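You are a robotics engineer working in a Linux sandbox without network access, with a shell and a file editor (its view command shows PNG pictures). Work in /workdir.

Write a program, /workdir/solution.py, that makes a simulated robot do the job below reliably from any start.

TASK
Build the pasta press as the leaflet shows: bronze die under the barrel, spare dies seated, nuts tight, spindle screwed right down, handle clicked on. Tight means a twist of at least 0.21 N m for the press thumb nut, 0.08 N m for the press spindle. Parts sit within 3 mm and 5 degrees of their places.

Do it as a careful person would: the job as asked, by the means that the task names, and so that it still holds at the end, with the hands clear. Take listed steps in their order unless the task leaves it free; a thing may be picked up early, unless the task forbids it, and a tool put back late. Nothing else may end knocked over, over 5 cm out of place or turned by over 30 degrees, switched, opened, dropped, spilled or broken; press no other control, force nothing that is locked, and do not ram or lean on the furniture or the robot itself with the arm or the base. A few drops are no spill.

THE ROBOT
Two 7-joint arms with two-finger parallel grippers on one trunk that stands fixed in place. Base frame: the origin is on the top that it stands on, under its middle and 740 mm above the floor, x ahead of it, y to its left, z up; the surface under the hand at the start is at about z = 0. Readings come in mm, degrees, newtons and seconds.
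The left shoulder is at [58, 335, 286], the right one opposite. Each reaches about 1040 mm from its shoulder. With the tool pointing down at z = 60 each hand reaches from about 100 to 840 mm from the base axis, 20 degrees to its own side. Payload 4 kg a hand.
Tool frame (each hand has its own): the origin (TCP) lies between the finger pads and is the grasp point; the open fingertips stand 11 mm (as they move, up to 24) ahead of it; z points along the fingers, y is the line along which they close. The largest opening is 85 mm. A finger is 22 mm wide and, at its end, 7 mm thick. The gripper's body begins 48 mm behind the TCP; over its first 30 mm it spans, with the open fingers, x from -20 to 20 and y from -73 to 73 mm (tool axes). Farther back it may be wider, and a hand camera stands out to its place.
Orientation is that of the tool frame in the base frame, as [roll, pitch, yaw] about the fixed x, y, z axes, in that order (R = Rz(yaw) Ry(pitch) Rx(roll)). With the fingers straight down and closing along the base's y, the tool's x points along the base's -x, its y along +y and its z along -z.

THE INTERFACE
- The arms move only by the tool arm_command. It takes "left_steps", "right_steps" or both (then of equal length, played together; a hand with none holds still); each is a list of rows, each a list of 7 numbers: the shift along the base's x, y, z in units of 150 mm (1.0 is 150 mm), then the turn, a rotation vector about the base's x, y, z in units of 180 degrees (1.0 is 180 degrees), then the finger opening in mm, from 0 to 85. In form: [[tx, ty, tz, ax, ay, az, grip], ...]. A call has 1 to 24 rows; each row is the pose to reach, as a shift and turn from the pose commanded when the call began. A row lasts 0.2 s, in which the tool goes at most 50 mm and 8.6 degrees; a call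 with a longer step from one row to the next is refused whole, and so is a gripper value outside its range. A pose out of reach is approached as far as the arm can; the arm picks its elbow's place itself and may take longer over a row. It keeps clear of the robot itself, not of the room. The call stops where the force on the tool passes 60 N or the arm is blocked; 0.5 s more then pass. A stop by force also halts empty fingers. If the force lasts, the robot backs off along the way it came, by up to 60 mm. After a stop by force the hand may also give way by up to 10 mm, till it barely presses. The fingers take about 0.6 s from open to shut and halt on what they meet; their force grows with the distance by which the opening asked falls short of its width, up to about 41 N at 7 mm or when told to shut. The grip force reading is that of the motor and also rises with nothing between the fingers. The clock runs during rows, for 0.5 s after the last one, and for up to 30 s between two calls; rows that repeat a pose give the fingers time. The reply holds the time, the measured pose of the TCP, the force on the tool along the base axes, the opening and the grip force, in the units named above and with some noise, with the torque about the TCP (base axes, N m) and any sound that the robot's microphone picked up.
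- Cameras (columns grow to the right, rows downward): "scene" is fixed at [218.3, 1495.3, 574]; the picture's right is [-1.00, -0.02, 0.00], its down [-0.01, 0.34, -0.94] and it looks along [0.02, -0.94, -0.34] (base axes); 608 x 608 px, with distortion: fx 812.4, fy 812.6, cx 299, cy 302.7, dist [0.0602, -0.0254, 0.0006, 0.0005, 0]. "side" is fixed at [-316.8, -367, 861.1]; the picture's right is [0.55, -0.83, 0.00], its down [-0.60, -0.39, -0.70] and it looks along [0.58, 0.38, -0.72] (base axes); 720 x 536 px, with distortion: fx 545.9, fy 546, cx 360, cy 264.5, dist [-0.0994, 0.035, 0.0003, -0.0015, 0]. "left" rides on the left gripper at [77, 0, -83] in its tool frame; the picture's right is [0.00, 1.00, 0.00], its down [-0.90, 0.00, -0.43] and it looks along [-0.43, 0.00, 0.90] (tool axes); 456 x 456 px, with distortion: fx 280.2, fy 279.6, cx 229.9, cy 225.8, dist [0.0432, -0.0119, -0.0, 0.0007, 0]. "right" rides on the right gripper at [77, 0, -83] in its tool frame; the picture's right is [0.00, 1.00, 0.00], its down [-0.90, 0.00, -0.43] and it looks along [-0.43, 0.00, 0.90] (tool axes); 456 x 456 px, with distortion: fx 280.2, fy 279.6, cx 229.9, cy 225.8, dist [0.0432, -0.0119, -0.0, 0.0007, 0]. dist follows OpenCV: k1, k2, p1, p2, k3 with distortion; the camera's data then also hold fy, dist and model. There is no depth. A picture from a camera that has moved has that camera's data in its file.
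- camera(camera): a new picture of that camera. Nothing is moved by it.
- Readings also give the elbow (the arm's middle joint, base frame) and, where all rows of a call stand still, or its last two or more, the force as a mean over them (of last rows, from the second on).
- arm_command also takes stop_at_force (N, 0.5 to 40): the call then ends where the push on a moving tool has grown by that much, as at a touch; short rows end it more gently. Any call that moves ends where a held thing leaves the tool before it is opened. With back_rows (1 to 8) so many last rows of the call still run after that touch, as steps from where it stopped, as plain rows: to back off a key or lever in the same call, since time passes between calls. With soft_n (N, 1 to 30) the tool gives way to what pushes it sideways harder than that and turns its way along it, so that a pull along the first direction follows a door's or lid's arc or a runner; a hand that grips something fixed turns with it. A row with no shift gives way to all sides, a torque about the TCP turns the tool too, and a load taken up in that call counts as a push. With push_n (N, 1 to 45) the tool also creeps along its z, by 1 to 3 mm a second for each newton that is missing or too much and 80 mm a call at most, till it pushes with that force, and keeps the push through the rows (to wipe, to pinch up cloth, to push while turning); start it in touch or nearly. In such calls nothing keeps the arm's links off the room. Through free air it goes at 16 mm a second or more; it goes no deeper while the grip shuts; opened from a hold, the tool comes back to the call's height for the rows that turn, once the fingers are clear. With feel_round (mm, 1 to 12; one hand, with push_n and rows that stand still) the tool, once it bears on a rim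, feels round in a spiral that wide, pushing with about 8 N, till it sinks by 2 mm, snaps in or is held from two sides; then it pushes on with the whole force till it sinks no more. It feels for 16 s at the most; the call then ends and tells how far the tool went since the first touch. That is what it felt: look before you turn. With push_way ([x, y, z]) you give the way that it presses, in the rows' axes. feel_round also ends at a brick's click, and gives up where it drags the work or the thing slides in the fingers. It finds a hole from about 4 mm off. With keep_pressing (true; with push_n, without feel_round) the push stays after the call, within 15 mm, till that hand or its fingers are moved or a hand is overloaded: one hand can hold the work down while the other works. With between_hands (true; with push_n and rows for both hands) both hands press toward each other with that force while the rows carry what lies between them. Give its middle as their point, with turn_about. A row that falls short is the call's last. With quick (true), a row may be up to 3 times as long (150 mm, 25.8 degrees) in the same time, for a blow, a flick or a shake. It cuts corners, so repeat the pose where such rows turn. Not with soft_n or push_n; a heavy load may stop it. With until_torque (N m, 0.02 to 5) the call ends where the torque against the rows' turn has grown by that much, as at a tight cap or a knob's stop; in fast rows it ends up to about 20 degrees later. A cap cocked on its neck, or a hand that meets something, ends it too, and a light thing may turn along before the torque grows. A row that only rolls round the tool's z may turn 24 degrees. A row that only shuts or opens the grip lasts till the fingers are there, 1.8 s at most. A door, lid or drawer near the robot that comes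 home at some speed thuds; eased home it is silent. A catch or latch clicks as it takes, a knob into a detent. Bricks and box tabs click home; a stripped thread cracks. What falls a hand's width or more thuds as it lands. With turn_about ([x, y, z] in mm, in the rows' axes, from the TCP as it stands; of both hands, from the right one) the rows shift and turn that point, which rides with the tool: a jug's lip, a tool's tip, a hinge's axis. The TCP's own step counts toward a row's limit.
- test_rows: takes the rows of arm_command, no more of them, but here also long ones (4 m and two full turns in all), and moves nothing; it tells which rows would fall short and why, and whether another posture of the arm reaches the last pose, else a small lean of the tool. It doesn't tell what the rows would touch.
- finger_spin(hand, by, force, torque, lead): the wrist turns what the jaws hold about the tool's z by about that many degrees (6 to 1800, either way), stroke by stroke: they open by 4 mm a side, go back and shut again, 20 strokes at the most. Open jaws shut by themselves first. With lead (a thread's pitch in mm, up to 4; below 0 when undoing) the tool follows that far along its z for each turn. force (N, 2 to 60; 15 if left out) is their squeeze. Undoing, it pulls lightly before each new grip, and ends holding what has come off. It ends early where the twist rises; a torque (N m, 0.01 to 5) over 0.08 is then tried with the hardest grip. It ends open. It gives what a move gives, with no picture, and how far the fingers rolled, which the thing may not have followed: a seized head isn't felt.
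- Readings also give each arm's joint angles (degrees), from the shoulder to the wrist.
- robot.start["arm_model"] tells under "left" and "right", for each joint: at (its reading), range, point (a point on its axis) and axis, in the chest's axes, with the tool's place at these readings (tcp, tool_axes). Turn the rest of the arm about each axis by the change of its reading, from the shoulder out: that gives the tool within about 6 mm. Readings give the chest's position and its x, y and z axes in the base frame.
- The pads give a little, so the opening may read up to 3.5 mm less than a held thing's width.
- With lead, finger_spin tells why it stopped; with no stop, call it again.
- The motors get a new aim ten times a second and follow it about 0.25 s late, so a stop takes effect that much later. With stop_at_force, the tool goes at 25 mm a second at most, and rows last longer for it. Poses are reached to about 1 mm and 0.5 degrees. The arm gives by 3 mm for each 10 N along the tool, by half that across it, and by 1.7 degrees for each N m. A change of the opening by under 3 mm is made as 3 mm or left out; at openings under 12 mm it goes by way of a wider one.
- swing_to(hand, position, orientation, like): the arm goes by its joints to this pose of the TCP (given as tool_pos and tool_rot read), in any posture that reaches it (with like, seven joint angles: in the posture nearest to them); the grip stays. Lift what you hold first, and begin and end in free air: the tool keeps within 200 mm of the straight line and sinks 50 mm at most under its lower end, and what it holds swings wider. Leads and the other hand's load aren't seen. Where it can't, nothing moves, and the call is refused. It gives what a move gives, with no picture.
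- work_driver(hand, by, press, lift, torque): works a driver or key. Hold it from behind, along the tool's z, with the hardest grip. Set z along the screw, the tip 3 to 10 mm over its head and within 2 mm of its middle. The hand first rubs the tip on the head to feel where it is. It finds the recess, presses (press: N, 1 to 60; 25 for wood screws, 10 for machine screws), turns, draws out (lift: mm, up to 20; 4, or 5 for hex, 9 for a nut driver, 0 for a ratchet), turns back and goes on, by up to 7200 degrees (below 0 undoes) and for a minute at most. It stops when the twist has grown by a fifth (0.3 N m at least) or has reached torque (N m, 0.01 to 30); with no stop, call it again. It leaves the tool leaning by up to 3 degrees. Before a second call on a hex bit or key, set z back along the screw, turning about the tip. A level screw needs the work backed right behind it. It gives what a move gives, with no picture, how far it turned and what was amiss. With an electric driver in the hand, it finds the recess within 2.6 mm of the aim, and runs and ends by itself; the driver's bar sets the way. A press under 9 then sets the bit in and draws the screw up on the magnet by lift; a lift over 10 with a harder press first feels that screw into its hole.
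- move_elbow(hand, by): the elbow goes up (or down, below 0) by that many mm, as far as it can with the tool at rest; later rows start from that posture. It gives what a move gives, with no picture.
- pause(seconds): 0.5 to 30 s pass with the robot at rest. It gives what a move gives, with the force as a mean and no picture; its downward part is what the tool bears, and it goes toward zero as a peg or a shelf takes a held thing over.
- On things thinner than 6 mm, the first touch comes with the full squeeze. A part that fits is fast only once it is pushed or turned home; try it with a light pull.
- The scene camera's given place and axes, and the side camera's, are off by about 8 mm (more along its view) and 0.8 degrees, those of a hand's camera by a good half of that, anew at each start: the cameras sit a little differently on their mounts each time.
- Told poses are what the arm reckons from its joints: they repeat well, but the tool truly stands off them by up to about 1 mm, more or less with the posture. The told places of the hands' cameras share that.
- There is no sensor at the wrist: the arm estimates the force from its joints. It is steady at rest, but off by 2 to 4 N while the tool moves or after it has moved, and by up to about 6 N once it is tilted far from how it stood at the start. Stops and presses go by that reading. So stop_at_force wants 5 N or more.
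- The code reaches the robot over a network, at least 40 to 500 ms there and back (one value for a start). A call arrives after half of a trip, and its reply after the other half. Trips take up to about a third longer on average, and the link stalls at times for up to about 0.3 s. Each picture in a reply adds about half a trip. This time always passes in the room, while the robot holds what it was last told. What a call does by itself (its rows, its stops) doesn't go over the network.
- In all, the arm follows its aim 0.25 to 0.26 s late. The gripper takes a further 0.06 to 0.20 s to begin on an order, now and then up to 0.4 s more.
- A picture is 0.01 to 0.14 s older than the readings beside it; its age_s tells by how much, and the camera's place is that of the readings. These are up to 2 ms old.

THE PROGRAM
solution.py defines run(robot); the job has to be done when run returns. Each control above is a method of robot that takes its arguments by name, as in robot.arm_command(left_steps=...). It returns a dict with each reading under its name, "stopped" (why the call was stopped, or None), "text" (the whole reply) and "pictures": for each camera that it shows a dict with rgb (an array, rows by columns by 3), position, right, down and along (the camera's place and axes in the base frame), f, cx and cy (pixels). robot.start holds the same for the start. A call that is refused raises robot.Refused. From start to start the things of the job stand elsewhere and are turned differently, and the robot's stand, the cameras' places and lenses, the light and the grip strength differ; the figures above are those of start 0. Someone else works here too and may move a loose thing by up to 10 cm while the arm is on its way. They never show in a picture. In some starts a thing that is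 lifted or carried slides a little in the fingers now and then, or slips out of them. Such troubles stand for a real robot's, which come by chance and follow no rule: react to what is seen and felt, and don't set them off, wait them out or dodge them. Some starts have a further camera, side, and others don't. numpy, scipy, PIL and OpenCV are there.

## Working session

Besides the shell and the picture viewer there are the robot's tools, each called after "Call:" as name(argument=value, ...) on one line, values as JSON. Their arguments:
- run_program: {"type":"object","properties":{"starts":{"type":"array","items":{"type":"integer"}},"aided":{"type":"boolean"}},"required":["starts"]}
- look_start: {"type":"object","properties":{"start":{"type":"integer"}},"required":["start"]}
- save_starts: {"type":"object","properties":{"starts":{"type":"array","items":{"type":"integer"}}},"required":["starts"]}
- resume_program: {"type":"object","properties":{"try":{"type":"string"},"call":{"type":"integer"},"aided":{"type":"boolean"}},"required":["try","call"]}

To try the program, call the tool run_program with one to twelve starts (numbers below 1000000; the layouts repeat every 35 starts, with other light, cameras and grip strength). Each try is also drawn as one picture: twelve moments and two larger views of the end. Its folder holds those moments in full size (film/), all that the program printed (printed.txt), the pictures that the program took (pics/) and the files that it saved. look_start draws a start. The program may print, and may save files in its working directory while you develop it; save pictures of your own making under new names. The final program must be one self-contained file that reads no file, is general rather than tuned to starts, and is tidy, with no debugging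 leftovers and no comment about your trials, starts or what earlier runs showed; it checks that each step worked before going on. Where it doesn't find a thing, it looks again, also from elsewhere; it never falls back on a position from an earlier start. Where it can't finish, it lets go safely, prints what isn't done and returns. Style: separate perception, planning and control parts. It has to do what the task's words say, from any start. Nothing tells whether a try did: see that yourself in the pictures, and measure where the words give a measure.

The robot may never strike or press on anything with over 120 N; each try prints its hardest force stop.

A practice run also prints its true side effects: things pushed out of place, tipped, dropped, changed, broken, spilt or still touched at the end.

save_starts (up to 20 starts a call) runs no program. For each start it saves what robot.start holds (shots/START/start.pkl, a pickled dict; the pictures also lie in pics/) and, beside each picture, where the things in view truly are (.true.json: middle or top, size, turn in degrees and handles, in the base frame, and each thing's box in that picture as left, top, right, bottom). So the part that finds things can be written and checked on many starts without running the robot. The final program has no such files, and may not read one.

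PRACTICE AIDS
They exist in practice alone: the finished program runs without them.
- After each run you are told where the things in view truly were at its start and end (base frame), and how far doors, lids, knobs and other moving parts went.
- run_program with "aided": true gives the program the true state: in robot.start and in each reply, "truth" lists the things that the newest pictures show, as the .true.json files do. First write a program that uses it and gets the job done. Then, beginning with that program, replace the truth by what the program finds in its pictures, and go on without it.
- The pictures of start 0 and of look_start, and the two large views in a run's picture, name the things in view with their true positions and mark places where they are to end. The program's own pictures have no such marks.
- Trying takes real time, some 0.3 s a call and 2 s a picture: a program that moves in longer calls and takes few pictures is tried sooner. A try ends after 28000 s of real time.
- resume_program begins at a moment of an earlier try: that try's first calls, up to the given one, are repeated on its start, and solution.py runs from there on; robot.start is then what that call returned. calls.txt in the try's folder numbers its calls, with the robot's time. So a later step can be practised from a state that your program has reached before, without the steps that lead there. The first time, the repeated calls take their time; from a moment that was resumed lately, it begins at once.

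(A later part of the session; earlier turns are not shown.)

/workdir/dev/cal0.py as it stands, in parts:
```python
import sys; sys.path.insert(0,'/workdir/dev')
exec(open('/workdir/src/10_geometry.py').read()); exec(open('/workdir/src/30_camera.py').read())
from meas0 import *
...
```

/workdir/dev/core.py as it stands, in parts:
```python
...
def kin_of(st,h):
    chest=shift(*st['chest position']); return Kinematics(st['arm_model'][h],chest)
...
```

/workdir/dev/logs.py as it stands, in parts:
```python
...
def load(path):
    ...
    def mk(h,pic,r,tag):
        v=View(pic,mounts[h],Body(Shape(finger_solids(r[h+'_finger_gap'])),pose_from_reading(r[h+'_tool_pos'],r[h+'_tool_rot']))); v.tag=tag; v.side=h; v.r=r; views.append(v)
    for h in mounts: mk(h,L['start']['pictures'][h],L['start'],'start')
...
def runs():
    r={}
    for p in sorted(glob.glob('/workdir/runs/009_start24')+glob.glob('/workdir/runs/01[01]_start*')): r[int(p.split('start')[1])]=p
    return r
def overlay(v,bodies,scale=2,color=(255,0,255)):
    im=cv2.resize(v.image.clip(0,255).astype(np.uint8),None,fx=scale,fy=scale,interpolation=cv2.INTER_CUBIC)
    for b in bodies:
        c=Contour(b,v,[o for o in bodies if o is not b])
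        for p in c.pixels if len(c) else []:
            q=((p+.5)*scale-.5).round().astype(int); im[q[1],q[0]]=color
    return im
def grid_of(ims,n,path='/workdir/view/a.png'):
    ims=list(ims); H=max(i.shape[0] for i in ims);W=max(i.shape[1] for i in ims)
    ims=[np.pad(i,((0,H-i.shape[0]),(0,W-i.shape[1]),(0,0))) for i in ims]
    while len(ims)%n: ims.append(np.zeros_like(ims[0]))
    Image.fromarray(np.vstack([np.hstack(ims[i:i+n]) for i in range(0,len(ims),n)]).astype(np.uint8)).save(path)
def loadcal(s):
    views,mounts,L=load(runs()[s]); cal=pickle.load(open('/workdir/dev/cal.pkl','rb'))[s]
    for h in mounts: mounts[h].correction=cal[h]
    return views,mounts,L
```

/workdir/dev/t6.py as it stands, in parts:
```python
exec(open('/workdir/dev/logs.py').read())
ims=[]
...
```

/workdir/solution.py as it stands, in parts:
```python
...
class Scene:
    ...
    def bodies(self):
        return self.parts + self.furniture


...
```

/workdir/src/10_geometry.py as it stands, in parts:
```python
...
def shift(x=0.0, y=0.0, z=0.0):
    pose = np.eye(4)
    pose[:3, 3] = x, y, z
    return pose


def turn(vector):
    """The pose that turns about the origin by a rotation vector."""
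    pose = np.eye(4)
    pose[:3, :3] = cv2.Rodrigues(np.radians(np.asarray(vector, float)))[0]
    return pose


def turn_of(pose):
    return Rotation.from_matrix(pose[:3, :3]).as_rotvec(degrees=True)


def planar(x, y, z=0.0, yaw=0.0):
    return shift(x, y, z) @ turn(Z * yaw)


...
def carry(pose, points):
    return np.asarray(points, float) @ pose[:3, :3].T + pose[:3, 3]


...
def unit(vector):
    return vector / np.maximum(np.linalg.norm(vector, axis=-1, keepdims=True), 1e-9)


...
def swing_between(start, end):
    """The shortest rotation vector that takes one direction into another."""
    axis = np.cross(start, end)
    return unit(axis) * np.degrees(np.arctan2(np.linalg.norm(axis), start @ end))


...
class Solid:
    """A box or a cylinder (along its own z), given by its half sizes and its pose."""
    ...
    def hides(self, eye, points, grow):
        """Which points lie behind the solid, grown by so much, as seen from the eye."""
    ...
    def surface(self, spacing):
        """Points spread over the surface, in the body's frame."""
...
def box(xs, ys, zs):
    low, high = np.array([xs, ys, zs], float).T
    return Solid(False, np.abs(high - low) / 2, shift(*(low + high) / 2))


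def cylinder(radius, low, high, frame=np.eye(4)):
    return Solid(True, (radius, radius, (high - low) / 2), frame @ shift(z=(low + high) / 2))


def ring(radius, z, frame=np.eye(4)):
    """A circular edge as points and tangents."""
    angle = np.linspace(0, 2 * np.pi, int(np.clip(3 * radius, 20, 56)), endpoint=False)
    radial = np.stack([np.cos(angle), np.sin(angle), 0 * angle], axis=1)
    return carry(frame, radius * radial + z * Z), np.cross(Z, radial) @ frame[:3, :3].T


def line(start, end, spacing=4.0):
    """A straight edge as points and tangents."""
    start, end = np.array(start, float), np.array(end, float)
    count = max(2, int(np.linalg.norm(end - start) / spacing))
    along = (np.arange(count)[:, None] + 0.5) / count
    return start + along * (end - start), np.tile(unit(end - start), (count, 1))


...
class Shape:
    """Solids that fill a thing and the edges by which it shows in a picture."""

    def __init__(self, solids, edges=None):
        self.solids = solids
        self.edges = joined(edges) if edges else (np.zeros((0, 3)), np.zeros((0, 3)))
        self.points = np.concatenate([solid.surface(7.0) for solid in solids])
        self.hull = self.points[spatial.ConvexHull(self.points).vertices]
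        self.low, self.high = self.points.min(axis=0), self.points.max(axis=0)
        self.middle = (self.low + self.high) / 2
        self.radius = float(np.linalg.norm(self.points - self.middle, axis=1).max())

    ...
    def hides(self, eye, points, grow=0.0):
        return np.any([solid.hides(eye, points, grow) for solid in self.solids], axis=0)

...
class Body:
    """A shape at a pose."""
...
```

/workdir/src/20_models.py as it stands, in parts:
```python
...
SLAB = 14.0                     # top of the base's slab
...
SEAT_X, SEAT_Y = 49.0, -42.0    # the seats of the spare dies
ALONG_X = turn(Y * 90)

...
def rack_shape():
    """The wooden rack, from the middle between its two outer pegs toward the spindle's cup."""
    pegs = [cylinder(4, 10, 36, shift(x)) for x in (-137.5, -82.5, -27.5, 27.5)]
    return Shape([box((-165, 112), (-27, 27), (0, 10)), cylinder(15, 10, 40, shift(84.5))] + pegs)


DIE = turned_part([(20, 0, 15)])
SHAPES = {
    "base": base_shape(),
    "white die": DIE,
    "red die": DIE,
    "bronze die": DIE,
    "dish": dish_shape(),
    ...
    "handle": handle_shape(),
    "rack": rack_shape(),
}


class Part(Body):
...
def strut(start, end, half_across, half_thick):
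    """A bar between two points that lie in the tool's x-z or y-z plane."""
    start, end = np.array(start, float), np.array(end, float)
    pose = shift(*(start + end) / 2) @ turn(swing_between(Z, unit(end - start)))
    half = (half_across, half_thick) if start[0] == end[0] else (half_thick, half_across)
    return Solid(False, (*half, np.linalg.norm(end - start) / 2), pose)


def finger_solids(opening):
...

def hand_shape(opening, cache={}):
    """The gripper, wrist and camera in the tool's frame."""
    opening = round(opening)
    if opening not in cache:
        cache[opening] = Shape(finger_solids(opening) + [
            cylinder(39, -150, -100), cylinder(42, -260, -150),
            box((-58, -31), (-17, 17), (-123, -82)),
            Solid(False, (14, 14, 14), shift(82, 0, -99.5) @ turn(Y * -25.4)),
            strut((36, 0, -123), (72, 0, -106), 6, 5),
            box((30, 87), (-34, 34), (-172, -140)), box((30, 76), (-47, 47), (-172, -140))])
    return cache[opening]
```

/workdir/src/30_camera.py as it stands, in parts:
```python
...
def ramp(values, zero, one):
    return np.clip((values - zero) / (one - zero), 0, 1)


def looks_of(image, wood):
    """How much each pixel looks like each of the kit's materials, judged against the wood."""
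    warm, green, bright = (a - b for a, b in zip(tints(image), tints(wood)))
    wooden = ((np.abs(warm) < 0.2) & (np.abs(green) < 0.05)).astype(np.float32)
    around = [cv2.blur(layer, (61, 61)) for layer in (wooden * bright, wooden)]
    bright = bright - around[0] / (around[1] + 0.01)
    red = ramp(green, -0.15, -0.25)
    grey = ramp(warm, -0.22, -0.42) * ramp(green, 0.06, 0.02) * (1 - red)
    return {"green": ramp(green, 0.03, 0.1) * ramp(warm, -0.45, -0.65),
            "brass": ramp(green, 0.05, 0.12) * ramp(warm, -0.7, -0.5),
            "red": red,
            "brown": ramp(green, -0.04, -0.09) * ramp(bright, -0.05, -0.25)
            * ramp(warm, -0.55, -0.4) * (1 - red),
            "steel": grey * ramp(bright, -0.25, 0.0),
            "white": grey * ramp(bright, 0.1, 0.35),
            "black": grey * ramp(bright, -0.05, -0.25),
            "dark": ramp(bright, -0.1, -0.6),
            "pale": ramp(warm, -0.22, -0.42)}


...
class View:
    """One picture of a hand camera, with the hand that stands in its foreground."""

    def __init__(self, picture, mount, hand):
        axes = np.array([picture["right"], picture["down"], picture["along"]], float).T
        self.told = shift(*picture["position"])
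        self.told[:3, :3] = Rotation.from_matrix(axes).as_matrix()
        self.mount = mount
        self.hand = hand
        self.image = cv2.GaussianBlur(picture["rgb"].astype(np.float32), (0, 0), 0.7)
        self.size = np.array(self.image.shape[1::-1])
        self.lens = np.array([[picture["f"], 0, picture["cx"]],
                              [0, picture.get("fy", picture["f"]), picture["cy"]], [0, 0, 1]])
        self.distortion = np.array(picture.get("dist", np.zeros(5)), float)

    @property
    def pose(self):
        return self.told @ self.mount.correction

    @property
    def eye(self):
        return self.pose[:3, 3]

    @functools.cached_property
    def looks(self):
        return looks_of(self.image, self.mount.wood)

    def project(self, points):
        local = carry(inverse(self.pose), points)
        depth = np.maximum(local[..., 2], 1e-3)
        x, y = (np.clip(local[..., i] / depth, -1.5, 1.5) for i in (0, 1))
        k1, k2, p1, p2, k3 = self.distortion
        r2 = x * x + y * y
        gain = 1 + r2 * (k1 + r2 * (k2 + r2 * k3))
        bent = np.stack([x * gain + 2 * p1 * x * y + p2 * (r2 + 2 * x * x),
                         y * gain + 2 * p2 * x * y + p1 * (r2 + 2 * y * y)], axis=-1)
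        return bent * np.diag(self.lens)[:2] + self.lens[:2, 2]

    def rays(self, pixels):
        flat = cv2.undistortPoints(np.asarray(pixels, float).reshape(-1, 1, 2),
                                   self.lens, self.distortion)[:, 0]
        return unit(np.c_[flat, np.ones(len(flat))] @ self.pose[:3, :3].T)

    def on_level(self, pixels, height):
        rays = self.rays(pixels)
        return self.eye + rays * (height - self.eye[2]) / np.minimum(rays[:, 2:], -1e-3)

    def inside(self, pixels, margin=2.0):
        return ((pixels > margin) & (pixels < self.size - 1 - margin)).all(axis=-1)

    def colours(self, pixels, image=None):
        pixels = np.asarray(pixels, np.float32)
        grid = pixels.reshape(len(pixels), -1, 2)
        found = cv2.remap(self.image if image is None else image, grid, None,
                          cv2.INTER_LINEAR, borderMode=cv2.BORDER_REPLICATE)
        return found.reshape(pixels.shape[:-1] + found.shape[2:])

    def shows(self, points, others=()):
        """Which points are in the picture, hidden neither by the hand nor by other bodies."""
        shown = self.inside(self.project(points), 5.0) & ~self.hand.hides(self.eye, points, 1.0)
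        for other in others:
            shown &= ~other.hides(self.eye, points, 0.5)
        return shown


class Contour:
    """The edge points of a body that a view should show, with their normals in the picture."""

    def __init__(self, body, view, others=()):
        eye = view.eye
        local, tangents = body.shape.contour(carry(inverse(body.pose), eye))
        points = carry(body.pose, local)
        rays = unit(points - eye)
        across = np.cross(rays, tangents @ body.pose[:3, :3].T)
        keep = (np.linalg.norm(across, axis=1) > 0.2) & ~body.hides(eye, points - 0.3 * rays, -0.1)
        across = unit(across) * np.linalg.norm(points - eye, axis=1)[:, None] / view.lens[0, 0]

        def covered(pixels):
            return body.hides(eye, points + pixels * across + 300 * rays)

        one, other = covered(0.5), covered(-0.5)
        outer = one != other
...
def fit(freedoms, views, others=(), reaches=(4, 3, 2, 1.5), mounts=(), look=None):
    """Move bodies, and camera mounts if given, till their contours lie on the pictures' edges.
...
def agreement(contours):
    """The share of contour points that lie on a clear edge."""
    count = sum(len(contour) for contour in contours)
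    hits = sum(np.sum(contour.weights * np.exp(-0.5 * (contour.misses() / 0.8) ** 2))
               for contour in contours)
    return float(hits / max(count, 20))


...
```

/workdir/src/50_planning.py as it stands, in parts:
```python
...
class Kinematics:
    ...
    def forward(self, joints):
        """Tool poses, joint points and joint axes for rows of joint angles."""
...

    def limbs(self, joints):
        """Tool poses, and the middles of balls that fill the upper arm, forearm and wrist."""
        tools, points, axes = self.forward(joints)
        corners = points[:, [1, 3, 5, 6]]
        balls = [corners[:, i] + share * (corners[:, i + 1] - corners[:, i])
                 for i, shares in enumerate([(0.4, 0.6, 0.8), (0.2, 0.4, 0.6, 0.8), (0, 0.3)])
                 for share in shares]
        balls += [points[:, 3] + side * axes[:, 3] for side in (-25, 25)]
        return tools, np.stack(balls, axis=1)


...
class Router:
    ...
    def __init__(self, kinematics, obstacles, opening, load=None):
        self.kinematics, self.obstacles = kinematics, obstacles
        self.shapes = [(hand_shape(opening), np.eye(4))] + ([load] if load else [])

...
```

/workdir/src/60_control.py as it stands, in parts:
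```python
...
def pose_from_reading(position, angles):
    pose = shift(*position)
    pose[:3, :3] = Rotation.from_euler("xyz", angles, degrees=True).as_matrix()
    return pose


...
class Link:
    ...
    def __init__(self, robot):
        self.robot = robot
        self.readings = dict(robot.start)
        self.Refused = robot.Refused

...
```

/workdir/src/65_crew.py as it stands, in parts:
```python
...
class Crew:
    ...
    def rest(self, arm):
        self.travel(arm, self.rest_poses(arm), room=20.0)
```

View /workdir/view/a.png

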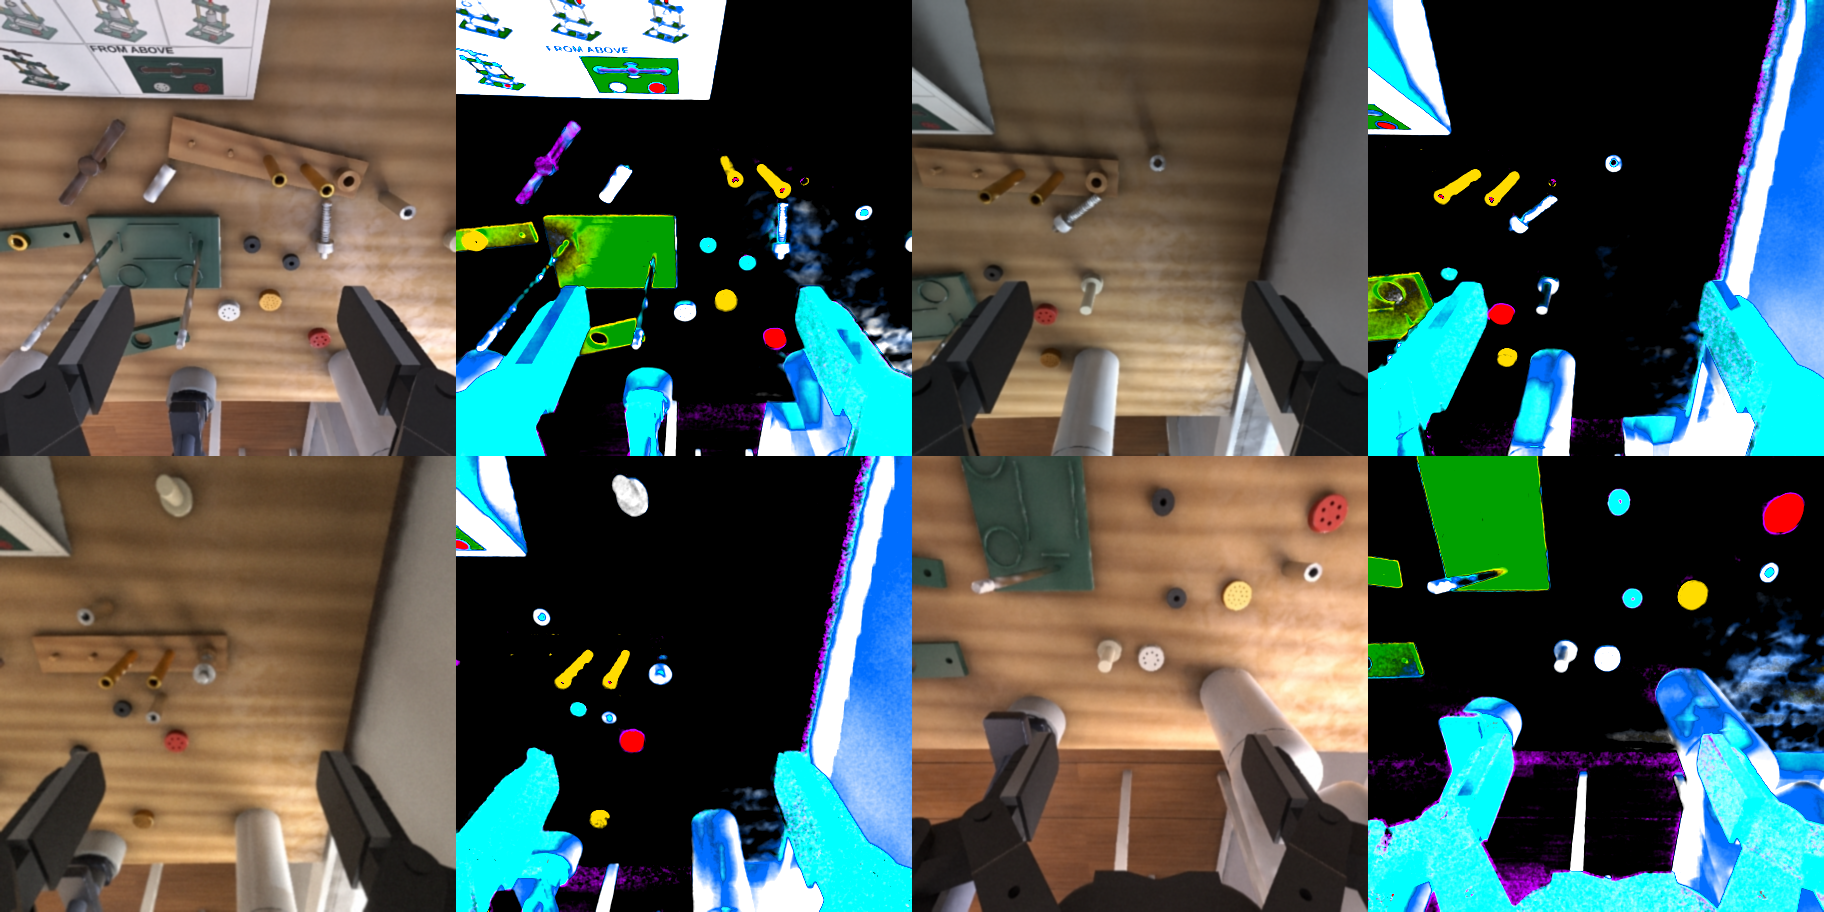

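```bash
cd /workdir; python3 - <<'E'
p='/workdir/src/10_geometry.py'
s=open(p).read()
s=s.replace('''    def __init__(self, solids, edges=None):
        self.solids = solids
''','''    def __init__(self, solids, edges=None, spacing=7.0):
        self.solids = solids
''').replace('''        self.points = np.concatenate([solid.surface(7.0) for solid in solids])
''','''        self.skins = [solid.surface(spacing) for solid in solids]
        self.points = np.concatenate(self.skins)
''')
s=s.replace('''def ring(radius''','''def frame_along(start, end):
    """A pose at one point whose z runs toward another."""
    return shift(*start) @ turn(swing_between(Z, unit(end - start)))


def ring(radius''',1)
open(p,'w').write(s)

p='/workdir/src/20_models.py'
s=open(p).read()
s=s.replace('''DIE = turned''','''def leaflet_shape():
    """The tent card, from the middle of its front edge; x points away from the robot."""
    slope = turn(Y * -LEAFLET_SLOPE)
    corners = carry(slope, [(0, -210, 0), (0, 210, 0), (297, 210, 0), (297, -210, 0)])
    face = Solid(False, (148.5, 210, 1), slope @ shift(148.5, 0, -1))
    return Shape([face, box((25, 240), (-210, 210), (0, 1)), box((172, 176), (-210, 210), (0, 240))],
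                 [line(corners[i - 1], corners[i], 10) for i in range(4)], spacing=10)


DIE = turned''').replace('''    "rack": rack_shape(),
''','''    "rack": rack_shape(),
    "leaflet": leaflet_shape(),
''').replace('''ALONG_X =''','''LEAFLET_SLOPE = 55.0
ALONG_X =''',1)
s=s.replace('''def hand_shape(opening, cache={}):
    """The gripper, wrist and camera in the tool's frame."""
    opening = round(opening)
    if opening not in cache:
        cache[opening] = Shape(finger_solids(opening) + [
            cylinder(39, -150, -100), cylinder(42, -260, -150),
            box((-58, -31), (-17, 17), (-123, -82)),
            Solid(False, (14, 14, 14), shift(82, 0, -99.5) @ turn(Y * -25.4)),
            strut((36, 0, -123), (72, 0, -106), 6, 5),
            box((30, 87), (-34, 34), (-172, -140)), box((30, 76), (-47, 47), (-172, -140))])
    return cache[opening]
''','''@functools.cache
def finger_shape(opening):
    return Shape(finger_solids(opening))


@functools.cache
def hand_shape(opening):
    """The gripper, wrist and camera in the tool's frame."""
    return Shape(finger_solids(opening) + [
        cylinder(39, -150, -100), cylinder(42, -260, -150),
        box((-58, -31), (-17, 17), (-123, -82)),
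        Solid(False, (14, 14, 14), shift(82, 0, -99.5) @ turn(Y * -25.4)),
        strut((36, 0, -123), (72, 0, -106), 6, 5),
        box((30, 87), (-34, 34), (-172, -140)), box((30, 76), (-47, 47), (-172, -140))])


FOOT = Shape([cylinder(48, 0, 220), cylinder(70, 220, 340)], spacing=12)
UPPER_ARM = Shape([cylinder(52, 0, 421), cylinder(70, 370, 470)], spacing=20)
FOREARM = Shape([cylinder(52, 0, 365)], spacing=20)
WRIST = Shape([cylinder(50, -355, -260)], spacing=20)
TRUNK = Body(Shape([cylinder(44, 0, 70), box((-110, 55), (-30, 30), (70, 110)),
                    cylinder(26, 0, 800, shift(z=90) @ turn(Y * -20))], spacing=12), np.eye(4))
''')
open(p,'w').write(s)

p='/workdir/src/30_camera.py'
s=open(p).read()
s=s.replace('''    """One picture of a hand camera, with the hand that stands in its foreground."""

    def __init__(self, picture, mount, hand):''','''    """One picture of a hand camera, with the bodies of the robot that may stand in its way."""

    def __init__(self, picture, mount, robot):''').replace("        self.hand = hand\n","        self.robot = robot\n")
a=s.index("    def shows("); b=s.index("class Contour")
s=s[:a]+'''    def shows(self, points, others=()):
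        """Which points are in the picture, hidden neither by the robot nor by other bodies."""
        shown = self.inside(self.project(points), 5.0)
        for other in (*self.robot, *others):
            if shown.any():
                shown[shown] = ~other.hides(self.eye, points[shown], 0.7)
        return shown

    def open_at(self, level, others=()):
        """A mask of the pixels that see down to a level, past the robot and other bodies."""
        mask = np.zeros(self.image.shape[:2], np.uint8)
        mask[3:-3, 3:-3] = 1
        for body in (*self.robot, *others):
            for skin in body.shape.skins:
                points = carry(body.pose, skin)
                points = points[(points[:, 2] > level - 3) & ((points - self.eye) @ self.pose[:3, 2] > 20)]
                if len(points) > 2:
                    outline = cv2.convexHull(self.project(points).round().astype(np.int32))
                    cv2.fillConvexPoly(mask, outline, 0)
                    cv2.polylines(mask, [outline], True, 0, 2)
        return mask.astype(np.float32)


'''+s[b:]
s=s.replace('"green": ramp(green, 0.03, 0.1)','"green": ramp(green, 0.0, 0.07)').replace("* ramp(warm, -0.7, -0.5)","* ramp(warm, -0.62, -0.42)")
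open(p,'w').write(s)

p='/workdir/src/50_planning.py'
s=open(p).read()
s=s.replace("hand_shape(opening)","hand_shape(round(opening))")
s=s.replace('''    def limbs(self, joints):''','''    def bodies(self, joints):
        """The foot, upper arm, forearm and wrist in one posture."""
        (tool,), (points,), _ = self.forward(joints)
        return [Body(FOOT, shift(*points[0, :2])), Body(UPPER_ARM, frame_along(points[1], points[3])),
                Body(FOREARM, frame_along(points[3], points[5])), Body(WRIST, tool)]

    def limbs(self, joints):''')
open(p,'w').write(s)
E
cat > src/40_scene.py <<'E'


# ======================================================================================
# Perception: the table and what stands on it
# ======================================================================================

CELL = 2.0      # of the plans that are drawn from the pictures


def level_grid(xs, ys, z):
    return np.stack(np.meshgrid(xs, ys, [float(z)], indexing="ij"), axis=-1)[:, :, 0]


def table_edges(views):
    """Where the wooden top ends on the right and on the far side."""
    xs, ys = np.arange(150.0, 950.0, 5.0), np.arange(-1100.0, 400.0, 5.0)
    grid = level_grid(xs, ys, 0)
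    seen, wood = np.zeros((2,) + grid.shape[:2])
    for view in views:
        pixels = view.project(grid)
        shown = view.colours(pixels, view.open_at(0)) > 0.9
        seen += shown
        wood += shown & (view.colours(pixels, view.looks["pale"]) < 0.5)
    near = xs < 700
    right = ys[wood[near].sum(axis=0) > np.maximum(0.5 * seen[near].sum(axis=0), 3)].min()
    inside = ys > right
    far = xs[wood[:, inside].sum(axis=1) > np.maximum(0.2 * seen[:, inside].sum(axis=1), 3)].max()
    return right, far


class Face:
    """A level patch of one look that a part turns upward: a ring, or a bar along x."""

    def __init__(self, look, level, ring_=None, bar=None, offset=0.0):
        self.look, self.level, self.ring, self.bar, self.offset = look, level, ring_, bar, offset

    def kernel(self, yaw):
        """Weights that compare the patch with its surroundings in a plan."""
        size = int((max(self.ring or self.bar) * 1.3 + abs(self.offset) + 12) / CELL)
        steps = np.arange(-size, size + 1) * CELL
        x, y, _ = np.moveaxis(carry(turn(-Z * yaw), level_grid(steps, steps, 0)), -1, 0)
        x = x - self.offset
        if self.ring:
            out = np.maximum(np.hypot(x, y) - self.ring[1],
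                             self.ring[0] - np.hypot(x, y) if self.ring[0] else -99)
        else:
            out = np.maximum(np.abs(x) - self.bar[0], np.abs(y) - self.bar[1])
        inside = ramp(out, 0.5, -1.5) * (out > -14)
        around = ramp(out, 0.5, 2.5) * (out < 7)
        return (inside / inside.sum() - around / around.sum()).astype(np.float32)


class Rest:
    """One way in which a part can rest: its pose at the origin and the faces that it shows."""

    def __init__(self, pose, *faces, turns=None):
        self.pose, self.faces = pose, faces
        self.turns = turns or (180 if faces[0].bar else 1)


def lying(kind, low_end, high_end):
    """The pose of a round part on its side, its ends' middles at these heights."""
    length = SHAPES[kind].high[2]
    rise = np.degrees(np.arcsin((high_end - low_end) / length))
    return shift(z=(low_end + high_end) / 2) @ turn(Y * (90 - rise)) @ shift(z=-length / 2)


def upended(kind):
    return shift(z=SHAPES[kind].high[2]) @ turn(X * 180)


STANDING = np.eye(4)
RESTS = {
    "base": [Rest(STANDING, Face("green", SLAB, bar=(102, 69)), turns=360)],
    "die plate": [Rest(STANDING, Face("green", 12, bar=(88, 28)))],
    "bridge": [Rest(STANDING, Face("green", 12, bar=(88, 18)), Face("brass", 22, (8, 15)))],
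    "dish": [Rest(STANDING, Face("steel", 18, bar=(53, 28)))],
    "handle": [Rest(STANDING, Face("brown", 24, bar=(79, 7.5)))],
    "red die": [Rest(STANDING, Face("red", 15, (0, 20)))],
    "long column": [Rest(shift(z=z), Face("brass", z + 100, (4, 8.5))) for z in (10, 0)]
    + [Rest(lying("long column", 8, 8), Face("brass", 11, bar=(50, 7)))],
    "bronze die": [Rest(STANDING, Face("brass", 15, (0, 20)))],
    "piston": [Rest(STANDING, Face("white", 75, (0, 9)), Face("white", 15, (0, 18))),
               Rest(lying("piston", 18.5, 7), Face("white", 20, bar=(37, 9)), turns=360)],
    "barrel": [Rest(STANDING, Face("steel", 64, (18.5, 23.5))),
               Rest(lying("barrel", 27.5, 23), Face("steel", 42, bar=(32, 15)), turns=360)],
    "white die": [Rest(STANDING, Face("white", 15, (0, 20)))],
    "spindle": [Rest(lying("spindle", 7, 17), Face("steel", 17, bar=(48, 6.5)), turns=360),
                Rest(shift(z=4), Face("steel", 88, (0, 14)), Face("steel", 100, (0, 6)))],
    "short column": [Rest(shift(z=z), Face("steel", z + 62, (4.5, 10))) for z in (0, 10)]
    + [Rest(lying("short column", 10, 10), Face("steel", 16, bar=(31, 7)))],
    "nut": [Rest(STANDING, Face("black", 15, (0, 14)))],
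}
COUNTS = {"long column": 2, "short column": 2, "nut": 2}


class Plan:
    """A stretch of the table seen from above, drawn from several views."""

    def __init__(self, views, xs, ys):
        self.views, self.xs, self.ys = views, np.arange(*xs, CELL), np.arange(*ys, CELL)
        self.pixels = {}

    def layer(self, look, level, known):
        """How much each cell has a look at that level, by the views that show it."""
        if level not in self.pixels:
            grid = level_grid(self.xs, self.ys, level)
            self.pixels = {level: [view.project(grid).astype(np.float32) for view in self.views]}
        total, count = 0.0, 0.3
        for view, pixels in zip(self.views, self.pixels[level]):
            shown = view.colours(pixels, view.open_at(level, known))
            total, count = total + shown * view.colours(pixels, view.looks[look]), count + shown
        return total / count

    def places(self, rest, known, count):
        """The most likely poses of a part that rests in this way."""
        layers = [self.layer(face.look, face.level, known) for face in rest.faces]
        length = (rest.faces[0].bar or (100,))[0]
        yaws = np.arange(0, min(rest.turns, 180), max(3.0, 360 / length))
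        scores = np.array([np.mean([cv2.filter2D(layer, -1, face.kernel(yaw), borderType=cv2.BORDER_CONSTANT)
                                    for layer, face in zip(layers, rest.faces)], axis=0) for yaw in yaws])
        best = scores.max(axis=0)
        rows, columns = np.nonzero((best == ndimage.maximum_filter(best, 11)) & (best > 0.12))
        order = np.argsort(-best[rows, columns])[:count]
        return [planar(self.xs[i], self.ys[j], 0, yaws[scores[:, i, j].argmax()] + flip) @ rest.pose
                for i, j in zip(rows[order], columns[order]) for flip in range(0, rest.turns, 180)]
E
cat > dev/t7.py <<'E'
exec(open('/workdir/dev/logs.py').read())
for s in runs():
    views,mounts,L=loadcal(s); sv=[v for v in views if v.tag!='cal']
    t=time.time()
    r,f=table_edges(sv); r0,f0=table_edges(sv[:2])
    plan=Plan(sv,(400,700),(r,r+1230))
    lay=plan.layer('pale',0,[])
    best=(-9,)
    for yaw in np.arange(-20,21,1.5):
        steps=np.arange(-120,121)*CELL
        x,y,_=np.moveaxis(carry(turn(-Z*yaw),level_grid(steps,steps,0)),-1,0)
        ins=(x>0)&(x<10)&(np.abs(y)<210); out=(x>-10)&(x<10)&(np.abs(y)<235)&~ins
        sc=cv2.filter2D(lay,-1,(ins/ins.sum()-out/out.sum()).astype(np.float32),borderType=cv2.BORDER_CONSTANT)
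        i,j=np.unravel_index(sc.argmax(),sc.shape); best=max(best,(sc.max(),plan.xs[i],plan.ys[j],yaw))
    lf=Part('leaflet',planar(best[1],best[2],0,best[3]))
    C=fit({lf:np.diag([5,5,1,0.0,5,5])[[0,1,2,4,5]]},views,(),(8,6,4,3,2))
    print(s,(r0,f0),(r,f),np.round(best,2),lf.pose[:3,3].round(1),turn_of(lf.pose).round(1),round(agreement(C),2),round(time.time()-t,1))
    if s==24: grid_of([overlay(v,[lf],1) for v in views[:6]+[views[10],views[13]]],4)
E
python3 - <<'E'
p='/workdir/dev/logs.py'
s=open(p).read()
s=s.replace("""        v=View(pic,mounts[h],Body(Shape(finger_solids(r[h+'_finger_gap'])),pose_from_reading(r[h+'_tool_pos'],r[h+'_tool_rot'])))""","""        o='left' if h=='right' else 'right'; P=lambda h:pose_from_reading(r[h+'_tool_pos'],r[h+'_tool_rot'])
        rob=[Body(finger_shape(round(r[h+'_finger_gap'])),P(h)),TRUNK,Body(hand_shape(round(r[o+'_finger_gap'])),P(o))]+kin_of(L['start'],h).bodies(np.array(r[h+'_joint angles']))[:2]+kin_of(L['start'],o).bodies(np.array(r[o+'_joint angles']))
        v=View(pic,mounts[h],rob)""")
open(p,'w').write(s)
E
sed -i '/^BALL = /,/^$/d' src/65_crew.py; python3 dev/t7.py
```

```text
24 (np.float64(-540.0), np.float64(730.0)) (np.float64(-535.0), np.float64(730.0)) [  0.77 516.    95.     1.  ] [516.1  95.1   4.1] [0.  1.4 1.4] 0.75 0.6
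0 (np.float64(-475.0), np.float64(775.0)) (np.float64(-485.0), np.float64(775.0)) [ 8.00e-01  5.66e+02  1.41e+02 -5.00e-01] [565.6 141.7   4.3] [0.  1.7 0. ] 0.67 0.6
10 (np.float64(-685.0), np.float64(780.0)) (np.float64(-685.0), np.float64(780.0)) [ 7.50e-01  5.68e+02 -4.70e+01 -5.00e-01] [568.8 -50.8   5.5] [ 0.   2.4 -0.1] 0.81 0.5
2 (np.float64(-575.0), np.float64(780.0)) (np.float64(-580.0), np.float64(780.0)) [ 7.50e-01  5.66e+02  4.40e+01 -5.00e-01] [566.3  44.1   3.9] [0.  1.6 0.1] 0.76 0.5
3 (np.float64(-475.0), np.float64(775.0)) (np.float64(-480.0), np.float64(775.0)) [  0.78 560.   162.     1.  ] [559.4 161.4   4.7] [0.  2.  0.6] 0.73 0.5
4 (np.float64(-640.0), np.float64(725.0)) (np.float64(-635.0), np.float64(725.0)) [  0.74 508.   -63.    -2.  ] [508.1 -65.6   4.2] [-0.   1.2 -1.3] 0.69 0.5
5 (np.float64(-575.0), np.float64(775.0)) (np.float64(-585.0), np.float64(775.0)) [ 8.00e-01  5.68e+02  9.90e+01 -5.00e-01] [567.4  96.1   4.1] [-0.   1.6 -0.8] 0.78 0.5
6 (np.float64(-430.0), np.float64(730.0)) (np.float64(-430.0), np.float64(730.0)) [  0.73 516.   256.     1.  ] [517.4 255.4   5.6] [0.  2.1 0.5] 0.79 0.5
7 (np.float64(-635.0), np.float64(725.0)) (np.float64(-635.0), np.float64(725.0)) [ 8.00e-01  5.16e+02 -7.00e+00 -5.00e-01] [516.9  -8.7   3.8] [0.  1.2 0. ] 0.7 0.5
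```

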